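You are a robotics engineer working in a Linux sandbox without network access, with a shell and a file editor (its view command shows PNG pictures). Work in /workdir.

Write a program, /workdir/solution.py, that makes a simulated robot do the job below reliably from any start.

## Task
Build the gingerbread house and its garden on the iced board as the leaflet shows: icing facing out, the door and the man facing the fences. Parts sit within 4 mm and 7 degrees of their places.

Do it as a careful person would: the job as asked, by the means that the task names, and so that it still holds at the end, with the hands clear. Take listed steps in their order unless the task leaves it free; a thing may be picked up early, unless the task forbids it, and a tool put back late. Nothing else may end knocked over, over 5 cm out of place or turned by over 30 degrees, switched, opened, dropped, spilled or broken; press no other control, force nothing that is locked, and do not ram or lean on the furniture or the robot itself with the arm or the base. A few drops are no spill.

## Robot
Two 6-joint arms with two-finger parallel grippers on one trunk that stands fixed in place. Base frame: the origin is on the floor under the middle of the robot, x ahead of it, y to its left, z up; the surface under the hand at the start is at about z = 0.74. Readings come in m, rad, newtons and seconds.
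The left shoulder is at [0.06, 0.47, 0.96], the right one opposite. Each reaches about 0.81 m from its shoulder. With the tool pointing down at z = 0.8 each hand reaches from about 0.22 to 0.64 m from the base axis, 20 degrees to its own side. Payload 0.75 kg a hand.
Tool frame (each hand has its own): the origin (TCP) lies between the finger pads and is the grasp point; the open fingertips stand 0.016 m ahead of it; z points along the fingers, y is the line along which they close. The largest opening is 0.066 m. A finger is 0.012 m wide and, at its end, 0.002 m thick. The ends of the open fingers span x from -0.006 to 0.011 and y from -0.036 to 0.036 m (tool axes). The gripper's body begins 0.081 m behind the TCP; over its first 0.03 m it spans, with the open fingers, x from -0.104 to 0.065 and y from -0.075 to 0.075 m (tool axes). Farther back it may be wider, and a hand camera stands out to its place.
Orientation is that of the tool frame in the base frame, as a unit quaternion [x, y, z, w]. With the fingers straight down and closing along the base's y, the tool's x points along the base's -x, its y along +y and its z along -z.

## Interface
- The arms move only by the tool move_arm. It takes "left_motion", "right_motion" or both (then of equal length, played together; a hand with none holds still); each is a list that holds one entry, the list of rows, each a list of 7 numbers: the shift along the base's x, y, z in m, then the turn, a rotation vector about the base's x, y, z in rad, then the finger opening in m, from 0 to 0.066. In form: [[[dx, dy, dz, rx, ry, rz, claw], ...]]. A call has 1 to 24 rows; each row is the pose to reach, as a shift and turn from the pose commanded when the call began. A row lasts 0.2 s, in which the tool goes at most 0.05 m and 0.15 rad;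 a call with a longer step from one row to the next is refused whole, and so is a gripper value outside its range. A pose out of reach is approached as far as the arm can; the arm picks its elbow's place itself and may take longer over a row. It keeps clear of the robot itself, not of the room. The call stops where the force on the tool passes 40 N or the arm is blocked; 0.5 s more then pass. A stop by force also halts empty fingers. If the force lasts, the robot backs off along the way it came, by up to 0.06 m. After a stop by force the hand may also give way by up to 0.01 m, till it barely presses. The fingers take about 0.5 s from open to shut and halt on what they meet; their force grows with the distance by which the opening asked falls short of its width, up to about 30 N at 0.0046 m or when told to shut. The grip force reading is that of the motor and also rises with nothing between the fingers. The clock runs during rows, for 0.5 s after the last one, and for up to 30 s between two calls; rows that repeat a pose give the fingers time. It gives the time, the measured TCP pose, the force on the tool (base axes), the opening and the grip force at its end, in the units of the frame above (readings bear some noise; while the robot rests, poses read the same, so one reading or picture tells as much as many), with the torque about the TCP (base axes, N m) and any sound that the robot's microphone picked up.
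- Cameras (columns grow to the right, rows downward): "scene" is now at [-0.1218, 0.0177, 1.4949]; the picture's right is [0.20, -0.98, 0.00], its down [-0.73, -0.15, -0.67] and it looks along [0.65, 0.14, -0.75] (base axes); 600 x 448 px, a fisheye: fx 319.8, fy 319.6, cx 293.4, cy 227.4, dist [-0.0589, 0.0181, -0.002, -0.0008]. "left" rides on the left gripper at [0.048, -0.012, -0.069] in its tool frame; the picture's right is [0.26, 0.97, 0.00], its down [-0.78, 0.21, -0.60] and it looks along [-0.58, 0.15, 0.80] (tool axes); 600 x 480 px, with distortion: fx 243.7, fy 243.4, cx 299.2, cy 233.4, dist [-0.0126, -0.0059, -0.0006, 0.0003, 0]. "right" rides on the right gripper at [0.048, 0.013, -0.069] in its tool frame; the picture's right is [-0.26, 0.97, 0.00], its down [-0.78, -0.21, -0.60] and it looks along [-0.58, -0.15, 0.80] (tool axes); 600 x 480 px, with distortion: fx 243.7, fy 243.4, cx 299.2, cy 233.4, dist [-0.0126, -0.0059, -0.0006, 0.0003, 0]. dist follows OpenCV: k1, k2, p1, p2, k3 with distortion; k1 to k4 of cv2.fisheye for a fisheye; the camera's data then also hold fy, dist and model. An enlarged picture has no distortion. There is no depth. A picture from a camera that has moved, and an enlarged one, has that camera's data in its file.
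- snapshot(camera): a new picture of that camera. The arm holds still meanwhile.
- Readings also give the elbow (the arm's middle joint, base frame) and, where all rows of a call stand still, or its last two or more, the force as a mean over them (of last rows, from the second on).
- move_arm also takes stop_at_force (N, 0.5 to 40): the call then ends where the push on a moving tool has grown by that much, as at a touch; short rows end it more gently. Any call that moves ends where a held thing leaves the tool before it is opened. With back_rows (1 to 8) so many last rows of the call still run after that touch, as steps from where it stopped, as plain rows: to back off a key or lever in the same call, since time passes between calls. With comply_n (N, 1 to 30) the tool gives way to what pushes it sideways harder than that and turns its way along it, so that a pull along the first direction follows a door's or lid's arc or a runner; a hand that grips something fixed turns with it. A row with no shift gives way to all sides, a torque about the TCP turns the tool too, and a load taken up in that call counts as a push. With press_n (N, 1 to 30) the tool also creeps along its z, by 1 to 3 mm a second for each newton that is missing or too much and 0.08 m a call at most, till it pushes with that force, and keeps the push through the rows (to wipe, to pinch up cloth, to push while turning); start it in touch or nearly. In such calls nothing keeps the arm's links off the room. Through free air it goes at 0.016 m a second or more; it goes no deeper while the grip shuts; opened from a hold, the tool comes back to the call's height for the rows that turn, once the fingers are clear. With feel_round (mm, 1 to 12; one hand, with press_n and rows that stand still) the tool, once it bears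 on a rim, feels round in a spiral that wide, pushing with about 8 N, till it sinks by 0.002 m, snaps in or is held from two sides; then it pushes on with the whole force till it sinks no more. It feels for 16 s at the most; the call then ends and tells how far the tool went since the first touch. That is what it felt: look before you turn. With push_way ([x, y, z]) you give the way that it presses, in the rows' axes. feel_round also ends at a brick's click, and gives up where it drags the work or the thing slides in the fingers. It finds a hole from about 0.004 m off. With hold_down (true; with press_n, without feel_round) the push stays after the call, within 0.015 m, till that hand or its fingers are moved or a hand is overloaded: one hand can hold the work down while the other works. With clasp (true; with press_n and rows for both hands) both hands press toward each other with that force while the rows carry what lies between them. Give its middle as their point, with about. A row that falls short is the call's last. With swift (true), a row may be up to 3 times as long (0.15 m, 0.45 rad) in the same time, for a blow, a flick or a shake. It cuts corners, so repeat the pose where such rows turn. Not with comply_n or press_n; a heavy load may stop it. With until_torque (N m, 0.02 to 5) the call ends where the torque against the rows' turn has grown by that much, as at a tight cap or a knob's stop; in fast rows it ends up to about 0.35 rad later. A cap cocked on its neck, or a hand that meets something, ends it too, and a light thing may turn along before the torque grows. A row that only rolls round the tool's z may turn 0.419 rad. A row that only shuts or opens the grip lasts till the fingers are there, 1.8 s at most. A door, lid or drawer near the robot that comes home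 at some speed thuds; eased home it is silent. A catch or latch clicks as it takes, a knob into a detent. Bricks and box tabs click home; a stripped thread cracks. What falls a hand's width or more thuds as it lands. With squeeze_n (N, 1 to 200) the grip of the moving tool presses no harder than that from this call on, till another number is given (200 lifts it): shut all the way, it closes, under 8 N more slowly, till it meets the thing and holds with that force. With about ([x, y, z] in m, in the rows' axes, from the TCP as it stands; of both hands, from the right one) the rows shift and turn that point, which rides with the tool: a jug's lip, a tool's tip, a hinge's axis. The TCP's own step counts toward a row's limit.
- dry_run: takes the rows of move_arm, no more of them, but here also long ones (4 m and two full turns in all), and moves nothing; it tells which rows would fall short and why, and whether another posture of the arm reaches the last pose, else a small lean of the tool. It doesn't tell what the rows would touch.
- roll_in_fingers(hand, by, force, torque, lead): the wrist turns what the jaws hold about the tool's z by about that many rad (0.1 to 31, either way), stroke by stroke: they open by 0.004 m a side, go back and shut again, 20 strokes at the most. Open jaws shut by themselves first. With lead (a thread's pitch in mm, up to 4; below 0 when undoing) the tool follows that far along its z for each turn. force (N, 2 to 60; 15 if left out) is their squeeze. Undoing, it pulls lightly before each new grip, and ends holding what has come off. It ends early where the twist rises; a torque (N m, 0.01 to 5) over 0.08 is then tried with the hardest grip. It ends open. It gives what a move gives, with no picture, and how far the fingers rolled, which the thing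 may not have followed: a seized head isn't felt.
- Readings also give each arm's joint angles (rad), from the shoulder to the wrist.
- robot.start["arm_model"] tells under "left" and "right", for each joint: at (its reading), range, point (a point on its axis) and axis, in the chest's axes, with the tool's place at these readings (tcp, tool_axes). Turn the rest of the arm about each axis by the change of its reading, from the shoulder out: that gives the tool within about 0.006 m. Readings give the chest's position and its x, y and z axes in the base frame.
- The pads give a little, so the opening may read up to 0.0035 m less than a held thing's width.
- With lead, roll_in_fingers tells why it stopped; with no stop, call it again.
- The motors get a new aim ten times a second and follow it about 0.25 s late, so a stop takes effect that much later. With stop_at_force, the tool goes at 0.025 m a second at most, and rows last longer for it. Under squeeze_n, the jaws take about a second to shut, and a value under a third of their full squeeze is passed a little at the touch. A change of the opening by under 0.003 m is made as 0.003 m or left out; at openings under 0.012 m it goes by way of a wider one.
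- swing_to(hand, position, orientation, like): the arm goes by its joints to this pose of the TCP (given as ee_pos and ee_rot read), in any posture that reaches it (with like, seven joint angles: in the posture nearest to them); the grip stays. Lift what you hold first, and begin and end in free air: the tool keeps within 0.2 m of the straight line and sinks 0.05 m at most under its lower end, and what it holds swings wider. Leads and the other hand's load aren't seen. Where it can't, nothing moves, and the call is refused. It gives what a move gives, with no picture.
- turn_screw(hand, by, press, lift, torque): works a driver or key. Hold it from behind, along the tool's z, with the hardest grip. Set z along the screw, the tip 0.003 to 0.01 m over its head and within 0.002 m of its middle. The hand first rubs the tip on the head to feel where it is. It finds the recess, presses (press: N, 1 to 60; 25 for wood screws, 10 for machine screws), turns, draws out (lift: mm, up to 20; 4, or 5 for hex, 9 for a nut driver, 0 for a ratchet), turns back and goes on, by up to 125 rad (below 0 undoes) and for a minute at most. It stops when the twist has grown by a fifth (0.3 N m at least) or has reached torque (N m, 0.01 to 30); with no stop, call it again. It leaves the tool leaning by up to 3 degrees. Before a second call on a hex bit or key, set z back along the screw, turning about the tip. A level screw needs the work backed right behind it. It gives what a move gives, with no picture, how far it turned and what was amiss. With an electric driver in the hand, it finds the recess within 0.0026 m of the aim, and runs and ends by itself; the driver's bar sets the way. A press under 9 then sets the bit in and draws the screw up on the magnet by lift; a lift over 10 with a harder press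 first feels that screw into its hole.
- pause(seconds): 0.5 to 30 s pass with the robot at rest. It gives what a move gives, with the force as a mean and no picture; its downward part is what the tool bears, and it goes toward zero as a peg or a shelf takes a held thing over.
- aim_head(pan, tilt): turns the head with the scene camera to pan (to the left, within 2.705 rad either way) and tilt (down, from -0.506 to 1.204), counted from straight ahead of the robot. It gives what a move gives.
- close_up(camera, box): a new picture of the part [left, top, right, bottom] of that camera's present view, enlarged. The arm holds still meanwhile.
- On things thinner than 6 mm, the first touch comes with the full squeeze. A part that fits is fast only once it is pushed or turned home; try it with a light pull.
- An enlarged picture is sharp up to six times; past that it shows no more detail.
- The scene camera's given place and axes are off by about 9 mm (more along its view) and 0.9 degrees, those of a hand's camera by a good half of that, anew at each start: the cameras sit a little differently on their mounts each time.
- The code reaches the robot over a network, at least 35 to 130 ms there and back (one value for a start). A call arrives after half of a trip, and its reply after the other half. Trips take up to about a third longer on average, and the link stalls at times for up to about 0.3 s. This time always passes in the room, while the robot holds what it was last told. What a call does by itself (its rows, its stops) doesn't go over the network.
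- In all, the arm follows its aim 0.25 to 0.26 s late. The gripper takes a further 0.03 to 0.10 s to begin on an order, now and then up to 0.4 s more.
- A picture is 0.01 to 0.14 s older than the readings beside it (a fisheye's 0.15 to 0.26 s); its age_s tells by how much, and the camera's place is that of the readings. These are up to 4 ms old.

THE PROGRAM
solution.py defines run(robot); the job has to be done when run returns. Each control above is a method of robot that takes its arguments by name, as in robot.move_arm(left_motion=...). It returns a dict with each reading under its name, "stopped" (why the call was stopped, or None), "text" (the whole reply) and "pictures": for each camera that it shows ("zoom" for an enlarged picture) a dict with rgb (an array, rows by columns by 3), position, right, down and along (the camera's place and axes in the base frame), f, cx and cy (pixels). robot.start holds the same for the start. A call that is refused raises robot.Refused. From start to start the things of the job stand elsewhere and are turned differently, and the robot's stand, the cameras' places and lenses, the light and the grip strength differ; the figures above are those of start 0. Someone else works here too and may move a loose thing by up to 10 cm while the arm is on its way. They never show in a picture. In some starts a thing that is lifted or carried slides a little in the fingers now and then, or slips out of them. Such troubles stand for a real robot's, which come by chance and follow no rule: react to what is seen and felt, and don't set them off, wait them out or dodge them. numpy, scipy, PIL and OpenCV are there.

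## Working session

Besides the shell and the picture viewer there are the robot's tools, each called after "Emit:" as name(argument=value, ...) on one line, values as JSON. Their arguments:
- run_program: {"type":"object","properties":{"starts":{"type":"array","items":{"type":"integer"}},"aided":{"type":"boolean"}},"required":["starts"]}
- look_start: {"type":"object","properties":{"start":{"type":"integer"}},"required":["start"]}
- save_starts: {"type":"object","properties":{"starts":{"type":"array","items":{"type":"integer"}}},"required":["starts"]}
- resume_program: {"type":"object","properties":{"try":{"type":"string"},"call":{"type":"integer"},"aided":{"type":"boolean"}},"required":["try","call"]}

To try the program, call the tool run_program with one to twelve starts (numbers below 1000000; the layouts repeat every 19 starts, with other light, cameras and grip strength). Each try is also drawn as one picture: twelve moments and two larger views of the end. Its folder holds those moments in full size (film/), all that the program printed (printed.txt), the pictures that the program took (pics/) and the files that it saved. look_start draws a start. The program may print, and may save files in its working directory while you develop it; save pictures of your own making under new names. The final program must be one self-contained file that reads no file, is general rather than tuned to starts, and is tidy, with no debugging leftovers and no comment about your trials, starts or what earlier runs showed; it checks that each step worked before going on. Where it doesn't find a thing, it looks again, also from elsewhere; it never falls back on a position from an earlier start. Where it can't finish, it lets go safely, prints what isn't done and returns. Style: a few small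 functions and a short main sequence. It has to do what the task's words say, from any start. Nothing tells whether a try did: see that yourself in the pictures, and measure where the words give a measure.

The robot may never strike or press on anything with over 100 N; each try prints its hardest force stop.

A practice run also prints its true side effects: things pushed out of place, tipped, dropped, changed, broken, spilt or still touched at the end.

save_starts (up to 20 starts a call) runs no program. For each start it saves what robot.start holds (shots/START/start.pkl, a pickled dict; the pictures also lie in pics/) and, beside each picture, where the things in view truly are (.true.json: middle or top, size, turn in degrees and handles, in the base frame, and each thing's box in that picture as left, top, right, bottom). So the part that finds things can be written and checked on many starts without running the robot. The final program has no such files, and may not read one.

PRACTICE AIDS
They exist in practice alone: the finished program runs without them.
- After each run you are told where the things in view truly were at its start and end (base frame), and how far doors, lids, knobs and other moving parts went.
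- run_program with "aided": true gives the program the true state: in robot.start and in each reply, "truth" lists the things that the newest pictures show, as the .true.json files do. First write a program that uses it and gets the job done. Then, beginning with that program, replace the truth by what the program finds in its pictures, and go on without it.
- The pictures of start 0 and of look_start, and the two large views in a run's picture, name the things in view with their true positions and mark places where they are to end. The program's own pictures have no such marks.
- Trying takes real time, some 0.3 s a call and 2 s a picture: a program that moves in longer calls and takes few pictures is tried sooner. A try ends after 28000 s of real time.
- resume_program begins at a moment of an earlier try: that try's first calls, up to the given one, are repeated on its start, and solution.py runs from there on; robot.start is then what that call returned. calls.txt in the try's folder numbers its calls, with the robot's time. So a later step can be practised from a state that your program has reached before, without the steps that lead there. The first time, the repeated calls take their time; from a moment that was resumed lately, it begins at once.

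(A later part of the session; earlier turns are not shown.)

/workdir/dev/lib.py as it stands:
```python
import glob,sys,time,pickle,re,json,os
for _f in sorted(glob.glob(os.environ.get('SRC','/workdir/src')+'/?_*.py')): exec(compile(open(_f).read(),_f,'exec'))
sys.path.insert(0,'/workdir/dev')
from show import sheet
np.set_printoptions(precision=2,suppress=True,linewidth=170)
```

```bash
cd /workdir; cat src/g_skills.py
```

```text
# ---------------------------------------------------------------- getting to know the table and the arms

def take_view(world, arm, points, merit, but=None):
    """Brings a hand's camera to where it sees most of these points, from a direction of high merit. Tells whether it did."""
    spot = points.mean(0)
    views = np.vstack([viewpoints(world, arm, spot, distance, 0.06, (25, 42, 60, 78)) for distance in (0.23, 0.31, 0.42)])
    eyes = (arm.true_chain(views)[-1] @ arm.camera.local)[:, :3, 3]
    solids = world.obstacles(but, arms=[arm.other])
    shown = np.mean([render(solids, point, eyes - point)[0] > 1 for point in points], 0)
    worth = shown * merit(unit(eyes - spot)) - 0.5 * norm(eyes - spot) - 0.05 * strain(views)
    arm.claw = WIDE
    return (shown > 0.2).any() and attempt(travel, world, arm, views[worth.argmax()])


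def peer_at(world, spot, earlier=(), but=None):
    """Brings the camera of an empty hand over a spot, seeing it otherwise than the earlier views; returns that camera, or None."""
    def merit(sights):
        return np.min([norm(np.cross(sights, unit(view.T[:3, 3] - spot))) for view in earlier] or [0], 0) + sights[:, 2]

    for arm in sorted(world.arms, key=lambda arm: norm(arm.shoulder[:3, 3] - spot)):
        if arm.load is None:
            park(world, arm.other)
            if take_view(world, arm, spot + apply(SPINS[::4], [(0.02, 0, 0.005)])[:, 0], merit, but):
                return arm.camera


def wide_views(world, thing):
    """Views of the table: from the head, from above where a thing was, and from above the rest, what the head can't see first."""
    park(world, *world.arms)
    yield overview(world)
    spots = table_spots(world.table, 0.02, 0.02) + 0.01 * Z
    eye, was = world.scene.T[:3, 3], middle_of(thing)
    hidden = render(world.obstacles(), eye, spots - eye)[0] < 1
    free = render(world.obstacles(), 9 * Z, spots - 9 * Z)[0] > 1
    worth = free * (0.01 + hidden) + 99 * (norm(spots - was) < 0.05)
    while worth.max() > 0:
        near = cdist(spots, spots) < 0.14
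        middle = (near @ worth).argmax()
        spot, worth = np.average(spots, 0, near[middle] * worth), worth * ~near[middle]
        if camera := peer_at(world, spot):
            yield world.picture(camera, spot[None], 0.25)


def locate(world, part, spot):
    """Finds how a part lies near a spot, from the head and from close by. Tells whether it is there."""
    park(world, *world.arms)
    searches, camera, poses = [], world.scene, []
    while camera and len(searches) < 4:
        searches.append(Search(world.picture(camera, spot[None], 1.8 * part.kind.core.radius), [(part.kind.look, HERE)], 3))
        if len(searches) > 1:
            poses = likely_poses(searches, part.kind, spot)
            if not poses or sum(search.covers(poses[0][None])[0] > 0.07 for search in searches) > 1:
                break
            spot = apply(poses[0], part.kind.core.centre)
        camera = peer_at(world, spot, [search.view for search in searches])
    views = [search.view for search in searches]
    support, T = max([(0, None), *((support_for(views, part, T), T) for T in poses)], key=lambda item: item[0])
    if support > 0:
        put_loose(part, T)
        part.known = any([measure(world, view, part) for view in (views[-1], views[0])])
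    return part.known


def rest_on_things(world, part):
    """Lifts a part that was found out of what it lies on. In or near a place, it goes with the board."""
    if any(place.kind is part.kind and offset(world, part, place) < 3 for place in PLACES):
        lay(part, world.board, inv(world.board.T) @ part.T, 1)
    else:
        poses = np.array([at(z=rise) @ part.T for rise in range(6)])
        part.local = poses[clearance(part.kind.core, poses, world.obstacles(part), MM).clip(max=0.5 * MM).argmax()]


def still_there(world, thing):
    """Checks from the head, else from close by, that a thing is about where it was. What is hidden counts as there."""
    if look(world, world.scene, thing)[0]:
        return True
    camera = peer_at(world, middle_of(thing), but=thing)
    if camera is None or look(world, camera, thing)[0] is not False:
        return True
    support = thing.parent
    return bool(support) and try_poses(world, world.picture(camera, corners(thing), 0.03), thing, [thing.local],
                                       lambda part, local: lay(part, support, local, 4))


def find(world, thing, views=None):
    """Looks for a thing where it was and below that, then all over the table, in so many wide views at the most."""
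    park(world, *world.arms)
    fixed = thing.kind.steady or thing.parent in (world.board, *world.stands) and attempt(find, world, thing.parent)
    if thing.known and fixed and still_there(world, thing):
        return
    thing.known, was = False, middle_of(thing)
    if not thing.kind.steady and was[2] > TABLE:
        fall = render(world.obstacles(), was, -Z[None])[0][0] - 10 * MM
        if locate(world, thing, was - max(fall, 0) * Z):
            return rest_on_things(world, thing)
    for view in itertools.islice(wide_views(world, thing), views):
        if thing.kind.steady:
            if seek(world, view, thing):
                return
        else:
            blobs = Search(view, [(thing.kind.look, HERE)], 2).blobs(world.table)
            if any(locate(world, thing, spot) for spot in itertools.islice(blobs, 3)):
                return rest_on_things(world, thing)
    if views is None:
        raise Trouble(f'can\'t find the {thing.kind.name}')


def calibrate(world, arm):
    """Finds how an arm's camera is mounted and how its joints read, from its fingers and the board."""
    arm.claw, tried, good = WIDE, [], 0
    while good < 4:
        views = viewpoints(world, arm, world.board.T[:3, 3], 0.27 if good else 0.35, 0.04 if good else 0.07)
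        if len(tried) == 10 or not len(views):
            raise Trouble(f'the {arm.name} camera doesn\'t make out the board')
        novelty = norm(views[:, None] - tried).min(1) if tried else -np.arange(len(views))
        tried.append(views[np.argmax(novelty if good or not tried else novelty > 0.7)])
        travel(world, arm, tried[-1])
        measure(world, world.picture(arm.camera, apply(arm.hand.T, fingers(WIDE).corners)), arm.hand)
        if look(world, arm.camera, world.board)[0]:
            good += 1
        else:
            find(world, world.board)
    park(world, arm)


def get_ready(world):
    """Seeks the steady things from the head, gets to know both arms, and then finds the loose parts that are in view."""
    park(world, *sorted(world.arms, key=lambda arm: -arm.side * arm.T[1, 3]))
    world.robot.aim_head(pan=0.0, tilt=0.87)
    world.scene.put(None, camera_pose(world.robot.snapshot(camera='scene')['pictures']['scene']), spread((8, 8, 12), 0.9))
    wide = overview(world)
    for tries, thing in itertools.product((3, 5), (world.leaflet, world.board, *world.stands)):
        if not thing.known:
            seek(world, wide, thing, tries)
    for thing in world.board, world.leaflet, *world.stands[:2]:
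        if not thing.known:
            find(world, thing)
    for arm in world.arms:
        calibrate(world, arm)
    for part in world.loose:
        attempt(find, world, part, 1)


# ---------------------------------------------------------------- handling a part

def sight(world, arm, part):
    """Measures a part and what bears it with a hand's camera, else with the head's. From afar a lollipop's stick
    can seem to lie in many ways, so the head can't overrule the hand about it."""
    for camera in arm.camera, world.scene:
        seen = look(world, camera, *filter(None, (part.parent, part)))
        if seen[-1] or seen[0] and part.parent in world.stands and part.kind is not CANDY:
            return
        if seen[-1] is False and part.kind in LOLLIES and part.parent is None:
            break
    raise Trouble(f'the {part.kind.name} isn\'t where it should be')


def holds(arm, width):
    return max(0.6, width - 4.5) < arm.gap < width + 3


def in_hand(arm, local, doubt=1):
    """Notes how the load lies in the hand. It can slide and turn between the pads."""
    pivot, play = inv(local) @ pads(arm.pinch), np.array((4, 6, 4) if arm.load.kind in LOLLIES else (1.2, 2, 1.2))
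    slack = spread((3, 0.5, 3), 1.3 * play + (1, 3.4, 1), pivot)
    arm.load.put(arm.hand, local, spread((doubt, 0.4, doubt), play * (1, doubt, 1), pivot), slack)


def take(world, arm, part, G, pinch):
    """Grips a part so that the hand lies at G on it. Tells whether it did, or found that this grip won't do."""
    arm.claw, planned = opening(pinch), part.T @ G
    arm.tried.append(planned)
    travel(world, arm, arm.solve(planned @ BACK))
    if abs(arm.gap - arm.claw) > 3:
        arm.grip(arm.claw)
    for back, within in (-25, (3, 2, 6, 3)), (0, (1.5, 1.2, 2.5, 2)):
        sight(world, arm, part)
        change = step_between(planned, part.T @ G)
        if norm(change[:3]) > 4 * MM or norm(change[3:]) > 5 * DEG:
            if not np.isfinite(grip_costs(world, part, way_out(world, part), arm, G[None], [arm.claw])[0, 0]):
                arm.glide(planned @ BACK, 12)
                return False
        arm.settle(part.T @ G @ at(z=back), part.T @ G, within)
    arm.grip(0, pinch.squeeze)
    if not holds(arm, pinch.width):
        raise Trouble(f'the fingers missed the {part.kind.name}')
    arm.load, arm.pinch = part, pinch._replace(skew=0)
    in_hand(arm, askew(pinch) @ inv(G))
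    return True


def let_go(arm, push=None):
    """Opens the hand, gives the part a last push, and draws the hand back."""
    arm.grip(opening(arm.pinch))
    arm.load = None
    if push is not None:
        arm.glide(pose(push) @ arm.hand.T, 3, True)
    arm.glide(arm.hand.T @ at(z=-20), 6)
    arm.glide(arm.hand.T @ at(z=-40), 14)


def check_load(world, arm, *more, around=()):
    """Measures these things and how the load lies in the hand, with both cameras. Tells of each whether it was seen.
    The hand's own camera sees too little of a gable to overrule the head about it."""
    if not holds(arm, arm.pinch.width):
        raise Trouble(f'the {arm.load.kind.name} has left the hand')
    afar, near = (look(world, camera, *more, arm.load, around=around) for camera in (world.scene, arm.camera))
    near[-1] = near[-1] and not (afar[-1] is False and arm.load.kind in GABLES)
    return np.array([afar, near], bool).any(0)


def examine(world, arm):
    """Shows the load to the head's camera to find how it lies in the hand, however far it has turned."""
    part, local, pivot = arm.load, arm.load.local, pads(arm.pinch)
    spot = np.array([0.36, 0.14 * arm.side, 1.0])
    facing = pose(spot, axes(X, (world.scene.T[:3, 3] - spot) * (1 if local[1, 1] < 0 else -1))) @ turn(0, -40 * DEG)
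    q = arm.solve(np.array([facing @ turn(0, a) @ turn(2, b) @ turn(1, np.arange(0, 360, 20) * DEG)
                            for a in np.array([0, 25, -25]) * DEG for b in np.array([0, 30, -30]) * DEG]).reshape(-1, 4, 4))
    q = q[strain(q) < 2]
    q = q[room_of(arm, q, arm.gap, world.obstacles(part), 0.04, part) > 0.03]
    for goal in q[np.argsort(strain(q) + 0.3 * np.abs(q - arm.q) @ LEVERS)][:9:4]:
        travel(world, arm, goal)
        if check_load(world, arm)[0]:
            return
        turned = pivot @ turn(1, np.arange(-90, 91, 15) * DEG) @ inv(pivot) @ local
        if try_poses(world, world.picture(world.scene, corners(part), 0.06), part, turned, lambda _, T: in_hand(arm, T, 6)):
            return
        in_hand(arm, local)


def pick_up(world, arm, part, G, pinch):
    park(world, arm.other)
    if take(world, arm, part, G, pinch):
        for T in way_out(world, part)[1:]:
            arm.glide(T @ inv(part.local), 6, True)
        check_load(world, arm)


def shove(world, arm, part, gap, G, stroke, T):
    """Moves a loose part with the fingertips, by a stroke from the hand's pose G on it, and seeks it near T."""
    park(world, arm.other)
    arm.claw = gap
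    arm.tried.append(part.T @ G)
    travel(world, arm, arm.solve(part.T @ G @ BACK))
    for back in -25, 0:
        sight(world, arm, part)
        arm.settle(part.T @ G @ at(z=back), pose((part.T @ G)[:3, 3]), (2, 2, 1.5, 3))
    start, part.local, part.known = part.T @ G, T, False
    arm.follow([pose(shift) @ start for shift in stroke], True)
    arm.glide(pose(stroke[-1]) @ start @ BACK, 8, True)
    find(world, part)


def hand_over(world, giver, part, q, G, pinch):
    travel(world, giver, q)
    if not check_load(world, giver)[0]:
        examine(world, giver)
        travel(world, giver, q)
    if take(world, giver.other, part, G, pinch):
        let_go(giver)
        park(world, giver)
        check_load(world, giver.other)


def witness(world, arm, T):
    """Brings the idle hand's camera to watch the load, when that is at T: from the working hand's side, but a roof
    from across its ridge, along which it has the least play. Returns the cameras gained."""
    def merit(sights):
        if arm.load.kind is ROOF:
            return 1.1 - np.abs(sights @ T[:3, 1]).clip(0.2)
        return 0.3 + np.abs(sights @ arm.hand.T[:3, 1]).clip(max=0.7)

    points = apply(T, arm.load.kind.core.points[::len(arm.load.kind.core.points) // 12])
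    return [arm.other.camera] if take_view(world, arm.other, points, merit, arm.load) else []


def insert(world, arm, place, S):
    """Brings the load from the start of a place's way to its end. A foot is worked into its slot with a little sway,
    since it sticks on the chamfer. Where that fails, it goes back the way it came; after two such jams it aims a little aside."""
    def hand(T):
        return footing(world, place) @ at(y=(0, 0, 1.2, -1.2)[world.jams % 4]) @ T @ S @ inv(part.local)

    def measure_all():
        around = [apply(frame, part.kind.core.corners)]
        if not any([look(world, camera, world.board, *bearers(world, place), part, around=around)[-1] for camera in cameras]):
            raise Trouble(f'the {part.kind.name} has shifted in the hand')

    def push(share, pace, sway):
        """Pushes on to this share of the way from its end; returns how many mm the part is still from the end."""
        arm.glide(hand(blend(end, entry, share)), pace, True, sway * MM * frame[:3, :2].T)
        measure_all()
        error = twist_of(inv(frame) @ part.T @ inv(footing(world, place) @ end @ S) @ frame)
        if norm(error[:2]) > 4 * MM or norm(error[3:]) > 4.5 * DEG or not holds(arm, arm.pinch.width):
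            raise Trouble(f'the {part.kind.name} goes askew')
        return error[2] / MM

    part, (end, entry) = arm.load, place.way[:2]
    frame = footing(world, place) @ pose(end[:3, 3], axes(entry[:3, 3] - end[:3, 3], Y))
    slotted = on_foot(part.kind, end)
    cameras = [*witness(world, arm, footing(world, place) @ entry @ S), world.scene, arm.camera]
    try:
        for k in range(len(place.way) - 2, 0, -1):
            if k in (1, len(place.way) - 2):
                arm.settle(hand(place.way[k]), frame, (3, 3, 5, 3))
< truncated lines 307-325 >
...      travel(world, arm, arm.solve(footing(world, place) @ place.way[-1] @ S @ inv(part.local)))
        around = [apply(world.board.T @ place.local, part.kind.core.corners)]
        return check_load(world, arm, world.board, *bearers(world, place), around=around)

    park(world, arm.other)
    seen = hover()
    if not seen[0]:
        inspect(world)
    if not seen[-1]:
        examine(world, arm)
    arm.tried.append(footing(world, place) @ place.way[0] @ S @ inv(part.local))
    if too_early(world, place) or np.isinf(held_costs(world, arm, [place])[0, np.abs(part.kind.turns - S).sum((1, 2)).argmin()]):
        return
    if not (seen[0] and seen[-1]):
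        hover()
    insert(world, arm, place, S)
    seat = footing(world, place) @ place.local
    tips = apply(inv(seat) @ arm.hand.T, TIP * MM * Z)[1] + np.sign(place.lean[1, 2]) * (opening(arm.pinch) - arm.pinch.width) / 2 * MM
    lay(part, world.board, inv(world.board.T) @ seat @ S, 2 if part.kind is CANDY else 0.7)
    let_go(arm, None if place.lean is HERE else -tips * seat[:3, 1])
    sight(world, arm, part)


# ---------------------------------------------------------------- choosing what to do next

def misfit(world, part, place):
    """How far a part is from a place, where 1 is the most that will do."""
    if not part.known or part.kind is not place.kind or world.holder(part):
        return np.inf
    return offset(world, part, place)


def offset(world, part, place):
    """The candy stick is allowed less: it can slide along the ridge, and only its ends show that."""
    seat, allowed = world.board.T @ place.local, 2.5 * MM if part.kind is CANDY else 3.3 * MM
    return max(norm(apply(seat, part.kind.core.centre) - middle_of(part)) / allowed, angle_between(part.kind, seat, part.T) / (4.2 * DEG))


def way_out(world, part):
    """The poses through which a part is lifted from where it lies."""
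    for place in PLACES:
        if place.kind is part.kind and offset(world, part, place) < 3:
            return world.board.T @ place.way @ inv(world.board.T @ place.local) @ part.T
    return straight(part.kind, part.T, 14).way


def held_costs(world, arm, places):
    """What it costs to put the load down as it is held, at each of these places (rows) in each of its turns."""
    grip = inv(arm.load.local)[None], [opening(arm.pinch)]
    return np.array([grip_costs(world, arm.load, way_in(world, place), arm, *grip)[:, 0] + place.cost for place in places])


def plan_pick(world, part, value, least):
    """A gable or wall that no hand reaches squarely is gripped askew."""
    grips, step = grips_of(part.kind), None
    for skew, (k, arm) in itertools.product((0, 5, -5, 13, -13) if part.kind in (*GABLES, SIDE) else (0,), enumerate(world.arms)):
        if (costs := value[k] + 0.6 * abs(skew)).min() < least:
            pinches = [pinch._replace(skew=skew) for pinch in grips.pinches]
            poses = grips.poses @ np.array([*map(askew, pinches)])
            costs = costs + grip_costs(world, part, way_out(world, part), arm, poses, np.array([*map(opening, pinches)]))
            if skew:
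                costs[:, ~fits(part.kind, poses, opening(pinches[0]))] = np.inf
            if costs.min() < least:
                least, (turned, grip) = costs.min(), np.unravel_index(costs.argmin(), costs.shape)
                step = pick_up, arm, part, part.kind.turns[turned] @ poses[grip], pinches[grip]
    return step


def pushers(tip, ahead):
    """Ways to push from a point: the opening, the stroke in mm, an extra cost and the hand's poses. The fingers push as a
    fork, or, where the hand has to come in flat to get there, shut. Flat fingers would ride over what they pull."""
    def poses(tilts):
        hands = np.vstack([tilts @ pose(R=axes(-Z, s * np.cross(Z, ahead))) for s in (1, -1)])
        hands[:, :3, 3] = tip + np.outer(4 * MM * np.abs(hands[:, 2, 0]) - MM, Z).clip(0)
        return hands[hands[:, :3, 2] @ ahead > -0.6] @ at(-finger_middle(TIP), 0, -TIP)

    yield FORK, 75, 0, poses(np.array([HERE, *(S @ turn(0, angle * DEG) @ inv(S) for S in SPINS[::2] for angle in (18, 35))]))
    yield NIB, 55, 3, poses(np.array([S @ pose(R=rot(np.cross(Z, ahead) * angle * DEG)) for S in SPINS[::2] for angle in (25, 38, 50, 62)]))


def plan_shove(world, part):
    """A part that no grip gets hold of is pushed toward free ground and easy reach. A push past its middle turns it."""
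    points, middle, obstacles = apply(part.T, part.kind.core.points), middle_of(part), world.obstacles(part)
    size, grips = part.kind.core.radius, np.vstack(part.kind.turns[:2, None] @ grips_of(part.kind).poses)
    least, step = np.inf, None
    for (ahead, aside, _), share in itertools.product(SPINS[::2, :3, :3].swapaxes(1, 2), (0, 0.4, -0.4, 0.65, -0.65)):
        rim = points[np.abs((points - middle) @ aside - share * size) < FORK / 2 * MM]
        touch = rim[(rim @ ahead + 0.3 * rim[:, 2]).argmin()] if len(rim) else middle
        spin = np.cross(touch - middle, ahead)[2] * Z / (0.3 * size ** 2 + norm(touch - middle) ** 2)
        tip = touch - 16 * MM * ahead + (max(1.5 * MM, TABLE + 2.5 * MM - touch[2])) * Z
        for gap, length, extra, hands in pushers(tip, ahead):
            poses = np.array([pose(touch + s * ahead, rot(spin * s)) @ pose(-touch) @ part.T for s in np.linspace(0, length - 15, 4) * MM])
            room = clearance(part.kind.core, at(z=6) @ poses, obstacles[1:], 0.04)
            if room.min() < min(room[0], 0) - MM or inland(world.table, apply(poses[-1], part.kind.core.centre)) < 0.07:
                continue
            wrists = poses[-1] @ grips @ inv(WRIST)
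            reach = min((norm(wrists[:, :3, 3] - arm.shoulder[:3, 3]).clip(0.5) + 0.5 * wrists[:, 2, 2]).min() for arm in world.arms)
            hands = hands[fits(part.kind, inv(part.T) @ hands, gap)]
            stroke = np.r_[5:length + 1:5, length, length - 5, length - 10][:, None] * MM * ahead
            way = np.array([*(pose(s * ahead) @ hands for s in np.linspace(0, length, 4) * MM), pose(stroke[-1]) @ hands @ BACK])
            for arm in world.arms if len(hands) else ():
                costs = stance_costs(arm, way, np.full(len(hands), gap), obstacles) + extra + 200 * (reach - room[-1])
                if costs.min() < least:
                    least, step = costs.min(), (shove, arm, part, gap, inv(part.T) @ hands[costs.argmin()], stroke, poses[-1])
    return step


def plan_drag(world, part):
    """A flat part that lies too far off for a grip is drawn nearer with the shut fingertips: by a roof's peg hole,
    or by its near end, on which they have to stand steeply to get a hold."""
    arm = min(world.arms, key=lambda arm: norm(arm.shoulder[:3, 3] - middle_of(part)))
    spot, obstacles = np.r_[middle_of(part)[:2], TABLE + 4 * MM], world.obstacles(part)
    if norm((arm.shoulder[:3, 3] - spot)[:2]) < 0.68 or part.kind.round:
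        return None
    home, least, step = unit((arm.shoulder[:3, 3] - spot) * (1, 1, 0)), np.inf, None
    rim = spot + home * (0.2 - render([(part.kind.core, part.T)], spot + 0.2 * home, -home[None])[0][0])
    holes = apply(part.T, np.outer((46, -46, 46, -46), MM * Y) + 4 * MM * Z) if part.kind is ROOF else ()
    catches = [*zip(holes, (0.9, 0.9, 0.75, 0.75), [11] * 4), *((rim - inset * MM * home, 1.3, 6) for inset in (20, 12))]
    for (point, slope, depth), length, angle in itertools.product(catches, (50, 30), (0, 25, -25, 50, -50)):
        shift, slant = length * MM * rot(angle * DEG * Z) @ home, pose(R=axes(-home - slope * Z, np.cross(home, Z)))
        hands = pose(point + 7 * MM * Z) @ turn(2, np.array([0, 10, -10, 22, -22]) * DEG) @ slant @ at(-8.4, 0, -TIP)
        costs = stance_costs(arm, np.array([hands, pose(shift) @ hands]), np.full(5, NIB), obstacles) - depth - 500 * shift @ home
        costs += strain(arm.solve(at(z=-depth) @ hands))
        if costs.min() < least and clearance(part.kind.core, (pose(shift) @ part.T)[None], obstacles[1:], 0.01) > 3 * MM:
            stroke = np.outer(np.linspace(-0.15, 1.15, 22).clip(0, 1), shift) + np.outer(np.r_[-3, [-depth] * 19, -3, 3], MM * Z)
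            least, step = costs.min(), (shove, arm, part, NIB, inv(part.T) @ hands[costs.argmin()], stroke, pose(shift) @ part.T)
    return step


def plan_put(world, arm, places, limit):
    costs = held_costs(world, arm, places)
    where, turned = np.unravel_index(costs.argmin(), costs.shape)
    return (put_down, arm, arm.load, places[where], arm.load.kind.turns[turned]) if costs.min() < limit else None


def plan_carry(world, arm, places, value, limit):
    part, grips, least = arm.load, grips_of(arm.load.kind), min(limit, held_costs(world, arm, places).min())
    handed = value[world.arms.index(arm.other)] + swap_costs(part.kind, part.kind.turns @ inv(part.local), grips.poses).min(0)
    for grip in np.argsort(handed)[:25]:
        if handed[grip] < least and (found := meeting(world, part, arm, grip)):
            return hand_over, arm, part, *found, grips.pinches[grip]
    return plan_put(world, arm, places, limit)


def plan(world, part, place):
    """The next step (a function and its arguments) that brings a part nearer to its place, or None."""
    arm, goals, stops = world.holder(part), list(leanings(place)), []
    if arm and (step := plan_put(world, arm, goals, 2 * HAND_OVER)):
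        return step
    for more in (choices := list(free_places(world, part))):
        (value, stops), limit = costs_to_go(world, part, goals, stops + more), np.inf if more is choices[-1] else RASH
        if step := plan_carry(world, arm, goals + stops, value, limit) if arm else plan_pick(world, part, value, limit):
            return step
    return None if part.parent else plan_drag(world, part) or plan_shove(world, part)


def attempt(job, world, *arguments):
    """Does a job; tells whether it went without trouble."""
    try:
        job(world, *arguments)
        return True
    except (Trouble, world.robot.Refused) as error:
        print(error)
        return False


def note_losses(world):
    """Tells whether a load has left a hand."""
    emptied = [arm for arm in world.arms if arm.load and not holds(arm, arm.pinch.width)]
    for arm in emptied:
        put_loose(arm.load, arm.load.T)
        arm.load.known, arm.load = False, None
    return bool(emptied)


def recover(world, part):
    """Draws the empty hands back, and looks for the part if no hand holds it. If it fell, it may have hit others."""
    fell = note_losses(world)
    for arm in world.arms:
        if arm.load is None and np.abs(arm.q - arm.home).max() > 0.1:
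            arm.grip(max(arm.claw, min(WIDE, arm.gap + 12), 20))
            park(world, arm)
    if not world.holder(part):
        find(world, part)
    if fell:
        inspect(world)


def clear_off(world, part, margin):
    """Lays aside the lollipops that would come within so many mm of a part as it is lifted, since they could roll away."""
    rising = np.array([at(z=rise) @ part.T for rise in range(4, 30, 5)])
    for other in world.present():
        if other.kind in LOLLIES and other.parent is None and other is not part and not world.holder(part):
            if clearance(part.kind.core, rising, [(other.kind.core, other.T)], 0.05).min() < margin * MM:
                value = costs_to_go(world, other, list(itertools.chain(*free_places(world, other))), [])[0]
                if (step := plan_pick(world, other, value, RASH)) and not attempt(pick_up, world, *step[1:]):
                    attempt(recover, world, other)
                clear_hands(world)


def fill(world, place):
    """Brings a part that isn't in a place of its own to this one. Where that can't be done now, it is left for later."""
    def spare(part):
        return part.kind is place.kind and all(other is place or misfit(world, part, other) > 3 for other in PLACES)

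    part = min(filter(spare, world.things), key=lambda part: norm(part.T[:3, 3] - (world.board.T @ place.local)[:3, 3]))
    sure, stuck = part in world.present() and part.parent is not world.board, 0
    for arm in world.arms:
        arm.tried.clear()
    for _ in range(20):
        if not sure and not attempt(recover, world, part):
            stuck += 1 if part.known else 2
        elif is_filled(world, place):
            return
        elif too_early(world, place):
            break
        else:
            clear_off(world, part, 45 if stuck else 3)
            if step := plan(world, part, place):
                sure = attempt(step[0], world, *step[1:])
            else:
                print(f'no grip gets the {part.kind.name} to its place')
                sure, stuck = False, stuck + 1
        if stuck > 1:
            break
    world.misses[id(place)] += not part.known
    clear_hands(world)


def is_filled(world, place, limit=1):
    return any(misfit(world, part, place) <= limit for part in world.things)


def due(world, steps=STEPS):
    """The open places of the first step that isn't done. Where three tries did no better, nearly right has to do."""
    for step in steps:
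        if places := [place for place in step if not is_filled(world, place, 1 if world.misses[id(place)] < 3 else 3)]:
            return places


def too_early(world, place):
    """Tells whether a roof at this place would cover a wall or gable that has to be set right."""
    return place.kind is ROOF and bearers(world, place) and due(world, STEPS[:2])


def inspect(world):
    """Checks from the head that all parts on the board are still as they were put."""
    find(world, world.board)
    for part in world.carried_by(world.board):
        if look(world, world.scene, part)[0] is False:
            attempt(find, world, part)


def clear_hands(world):
    """Lays down what a hand still holds, and draws both back."""
    for arm, _ in itertools.product(world.arms, range(3)):
        note_losses(world)
        if arm.load and (step := plan_put(world, arm, list(itertools.chain(*free_places(world, arm.load))), np.inf)):
            attempt(put_down, world, *step[1:])
    park(world, *world.arms)


def build(world):
    """Takes the leaflet's steps in their order. It inspects the work after each step and each part of the house."""
    get_ready(world)
    for _ in range(4 * len(PLACES)):
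        if not (places := due(world)):
            return
        place = min(places, key=lambda place: world.misses[id(place)])
        if world.misses[id(place)] >= 3:
            raise Trouble(f'the {place.kind.name} doesn\'t get to its place')
        fill(world, place)
        if len(places) == 1 or bearers(world, place):
            inspect(world)
        world.misses[id(place)] += not is_filled(world, place)


def run(robot):
    world = World(robot)
    attempt(build, world)
    attempt(clear_hands, world)
    missing = [place.kind.name for place in PLACES if not is_filled(world, place)]
    print('Not done: ' + ', '.join(missing) if missing else 'All parts are in their places.')
```

```bash
cd /workdir/dev; timeout 100 python ana.py 027:231 ls | cut -c1-200 | head -80
```

```text
0:n6 s leaflet + 1.00/325 1.00/290 d5.5,5.4 | 1:n7 s iced boar + 0.91/450 0.90/450 d7.3,6.3 | 2:n8 s wall stan + 0.86/417 0.84/444 d3.3,0.9 | 3:n9 s trimmings + 0.83/450 d3.2,1.1 | 4:n10 s candy res +
#72 layout 3 unknown []
#72 ASIDE [(array([ 696., -454.,  749.]), True), (array([ 421., -470.,  773.]), True)]
#72 pick_up right yellow lollipop
29:n76 r yellow lo + 0.75/188 0.75/189 d0.4,0.2 | 30:n78 r yellow lo + 0.82/191 0.81/190 d0.2,0.2 | 31:n83 s yellow lo* + 0.93/31 0.97/34 d0.9,1.3 | 32:n84 r yellow lo* + 0.90/189 0.92/194 d1.3,2.2
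#84 hand_over right yellow lollipop
33:n87 s yellow lo* + 0.95/169 d1.3,0.4 | 34:n88 r yellow lo* + 0.61/209 d0.1,0.3 | 35:n91 l fingers none 0.78/19 | 36:n91 l yellow lo* + 0.95/143 d0.3,0.6 | 37:n93 l fingers + 0.98/64 d0.3,0.1 | 38:n
#102 put_down left yellow lollipop
41:n105 s iced boar + 0.82/374 d0.1,0.0 | 42:n105 s yellow lo* + 0.90/35 d0.9,0.1 | 43:n106 l iced boar + 0.82/370 d0.1,0.0 | 44:n106 l yellow lo* + 0.78/207 d0.1,0.2 | 45:n109 r iced boar + 0.85/450 
#124 DONE 10 0.45 t=338
```

```bash
cd /workdir/dev; timeout 100 python ana.py 027:241 ls | grep '#' | cut -c1-200 | head -80; cat t56.py t61.py t42.py
```

```text
#71 layout 13 unknown []
#71 pick_up right tree
#81 hand_over right tree
#100 hand_over left tree
#117 put_down right tree
#118 DROP tree [392.  66. 871.]
#120 !! dropped
#228 shove left tree
#348 !! can't find the tree
#358 pick_up right tree
#372 hand_over right tree
#389 put_down left tree
#411 DONE 7 0.26 t=1260
# belief against truth for one kind over a range of calls: RUN:START NAME lo hi
import sys
A=sys.argv[1:]; __name__='x'; exec(open('/workdir/dev/ana.py').read())
G=load(A[0]); last=None
for m in G['meas']:
    if m['name'].startswith(A[1]) and int(A[2])<=m['n']<=int(A[3]):
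        t=truth_of(m,m['T']); b=next((x for x in m['truth'] if x['name']=='iced board'),None)
        if not t or not b: continue
        c=apply(m['T'],_KINDS[m['name']].core.centre); B=apply(m['board'],BOARD.core.centre)
        s='bel %s t%.0f true %s t%s'%(np.round((c-B)/MM,1),np.arccos(m['T'][2,2])/DEG,np.round((np.array(t['centre'])-b['centre'])/MM).astype(int),t.get('tilt',0))
        print(m['n'],m['cam'][0],m['r'],'%.2f/%d'%m['fits'][-1][:2],s)
# changes of the truth over the calls: RUN:START lo hi names...
import sys
A=sys.argv[1:]; __name__='x'; exec(open('/workdir/dev/ana.py').read())
G=load(A[0]); last={}
for n,name,kw,o in G['calls']:
    if int(A[1])<=n<=int(A[2]):
        s=[]
        for x in o.get('truth') or []:
            if any(a in x['name'] for a in A[3:]):
                v=(*np.round(np.array(x['centre'])/MM).astype(int).tolist(),x['yaw'],x.get('tilt',0))
                if v not in last.setdefault(x['name'],[]): s.append('%s %s'%(x['name'][-9:],v)); last[x['name']].append(v)
        arm=[k[0] for k in kw if k.endswith('_motion')]
        if s or arm: print(n,'%.0f'%o.get('time',0),name[:5],*(['%s %s F%s g%.1f'%(arm[0],np.round(np.array(o[('left' if arm[0]=='l' else 'right')+'_ee_pos'])/MM),np.round(o[('left' if arm[0]=='l' else 'right')+'_wrist_force']),o[('left' if arm[0]=='l' else 'right')+'_finger_gap']/MM)] if arm and 'time' in o else []),'; '.join(s))
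# contact sheet of raw pictures by call number: RUN:START COLS SCALE n n n (or lo-hi)
import sys
__name__='x'; exec(open('/workdir/dev/ana.py').read())
G=load(sys.argv[1]); pics={c[0]:c[2].get('camera') for c in G['calls'] if c[3].get('pictures')}; ns=[]
for a in sys.argv[4:]:
    lo,hi=(map(int,a.split('-')) if '-' in a else (int(a),int(a))); ns+=[n for n in pics if lo<=n<=hi]
sheet([np.ascontiguousarray(image(G,n)) for n in ns],'/workdir/pics/m.png',int(sys.argv[2]),float(sys.argv[3]),['%d %s'%(n,pics[n]) for n in ns])
```

```bash
cd /workdir/dev; cat x7.py; timeout 100 python ana.py 027:241 ls 118 360 | cut -c1-900 | head -40
```

```text
_KEYS={0: [0.498, -0.078, 0.517, 0.196, 0.535, -0.372], 1: [0.462, -0.042, 0.476, 0.222, 0.466, -0.322], 2: [0.427, -0.148, 0.452, 0.111, 0.432, -0.42], 3: [0.462, -0.042, 0.463, 0.22, 0.476, -0.33], 4: [0.462, 0.028, 0.475, 0.266, 0.499, -0.266], 5: [0.462, 0.028, 0.483, 0.265, 0.49, -0.265], 6: [0.462, 0.028, 0.466, 0.284, 0.467, -0.244], 7: [0.498, -0.007, 0.503, 0.243, 0.553, -0.303], 8: [0.392, 0.028, 0.419, 0.269, 0.404, -0.262], 9: [0.533, -0.042, 0.545, 0.22, 0.559, -0.328], 10: [0.462, -0.113, 0.476, 0.16, 0.491, -0.415], 11: [0.462, 0.028, 0.476, 0.289, 0.486, -0.252], 12: [0.392, -0.113, 0.414, 0.138, 0.397, -0.385], 13: [0.427, -0.007, 0.436, 0.23, 0.466, -0.289], 14: [0.462, -0.113, 0.481, 0.161, 0.468, -0.385], 15: [0.427, -0.078, 0.432, 0.172, 0.497, -0.385], 16: [0.392, 0.028, 0.409, 0.287, 0.387, -0.266], 17: [0.462, 0.028, 0.481, 0.279, 0.453, -0.267], 18: [0.392, 0.028, 0.421, 0.287, 0.4, -0.248]}
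class _Skip(BaseException): pass
_print2=print
def print(*a):
    _print2(*a)
    if not str(a[0]).startswith('['):
        _G['tr']=_G.get('tr',0)+1
        if _G['tr']>_G.get('maxtr',3): raise _Skip()
_sweep=Arm.sweep
def _sw(arm,goal):
    d=_G.get('drop')
    if d and arm.load is not None and arm.load.kind is d[0]:
        length=np.abs(goal-arm.q)@LEVERS
        if length<d[1]: d[1]-=length
        else:
            _G['drop']=None; _sweep(arm,arm.q+(goal-arm.q)*max(d[1]/length,0.05)); _say('DROP',arm.load.kind.name,np.round(middle_of(arm.load)/MM))
            arm.grip(arm.pinch.width+14); arm.grip(0); raise Trouble('dropped')
    _sweep(arm,goal)
Arm.sweep=_sw
def _main(robot):
    w=World(robot); get_ready(w); P=PLACES
    key=min(_KEYS,key=lambda k:norm(np.array(_KEYS[k])-np.concatenate([t.T[:2,3] for t in (w.board,*w.stands[:2])])))
    _say('layout',key,'unknown',[t.kind.name for t in w.things if not t.known])
    for i,way in _JOBS[key]:
        _G['tr']=0; _G['drop']=[P[i].kind,way] if way else None
        try:
            if i==6:
                candy=next(t for t in w.things if t.kind is CANDY); clear_off(w,candy,3); _say('ASIDE',[(np.round(middle_of(t)/MM),t.known) for t in w.loose[2:]]); continue
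            fill(w,P[i]); _say('DONE',i,'%.2f'%min(misfit(w,p,P[i]) for p in w.things),'t=%.0f'%_G['t'])
        except (_Skip,Trouble) as e:
            _say('SKIP',i,P[i].kind.name,e); return
        if _G['n']>_G.get('maxn',330): return
_plan2=plan
def plan(w,part,place):
    if _G['n']>_G.get('hardn',450): raise _Skip()
    return _plan2(w,part,place)

#118 DROP tree [392.  66. 871.]
#120 !! dropped
56:n220 s tree + 0.75/192 d1.4,0.5 | 55:n226 l tree + 0.77/183 0.79/171 d2.3,4.6 | 57:n228 s iced boar + 0.90/450 d0.1,0.0
#228 shove left tree
58:n230 l tree + 0.53/189 0.63/356 d0.8,1.1 | 59:n233 l tree + 0.64/278 d0.6,0.4
#348 !! can't find the tree
61:n351 s tree + 0.78/210 d0.5,0.8 | 60:n358 l tree + 0.73/196 d0.6,0.9
#358 pick_up right tree
```

```bash
cd /workdir/dev; timeout 100 python t61.py 027:241 117 360 tree | grep tree | cut -c1-200 | head -30; timeout 100 python t56.py 027:241 tree 117 362
```

```text
117 0 close cuit tree (333, 0, 925, -30.0, 104); cuit tree (545, -342, 793, -98.0, 0)
118 310 move_ r [411.  56. 865.] F[-2. -2. -0.] g6.5 cuit tree (398, 63, 871, -106.0, 91)
119 311 move_ r [411.  56. 865.] F[-4. -3.  1.] g22.4 cuit tree (274, 165, 758, 136.0, 108)
120 313 move_ r [411.  57. 864.] F[-1. -2.  0.] g0.0 cuit tree (258, 167, 743, 149.0, 90)
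235 746 move_ l [283. 149. 752.] F[-2.  6.  4.] g2.7 cuit tree (263, 197, 743, -176.0, 90)
117 r True 0.66/295 bel [-94.4   7.  169.7] t104 true [-94   7 169] t104
226 l True 0.79/171 bel [-170.6  175.4  -15.6] t89 true [-169  174  -13] t90
220 s True 0.75/192 bel [-169.5  175.2  -14.7] t89 true [-169  174  -13] t90
230 l True 0.63/356 bel [-169.3  175.2  -10.4] t90 true [-169  174  -13] t90
233 l True 0.64/278 bel [-169.1  175.3  -11. ] t90 true [-169  174  -13] t90
358 l True 0.73/196 bel [-165.3  206.5  -14. ] t90 true [-164  204  -13] t90
351 s True 0.78/210 bel [-165.4  206.2  -14.3] t90 true [-164  204  -13] t90
362 r True 0.58/274 bel [-165.5  206.   -10.3] t90 true [-164  204  -13] t90
```

```bash
cd /workdir/dev; timeout 100 python t42.py 027:241 5 0.55 120-228
```

```text
(no output)
```

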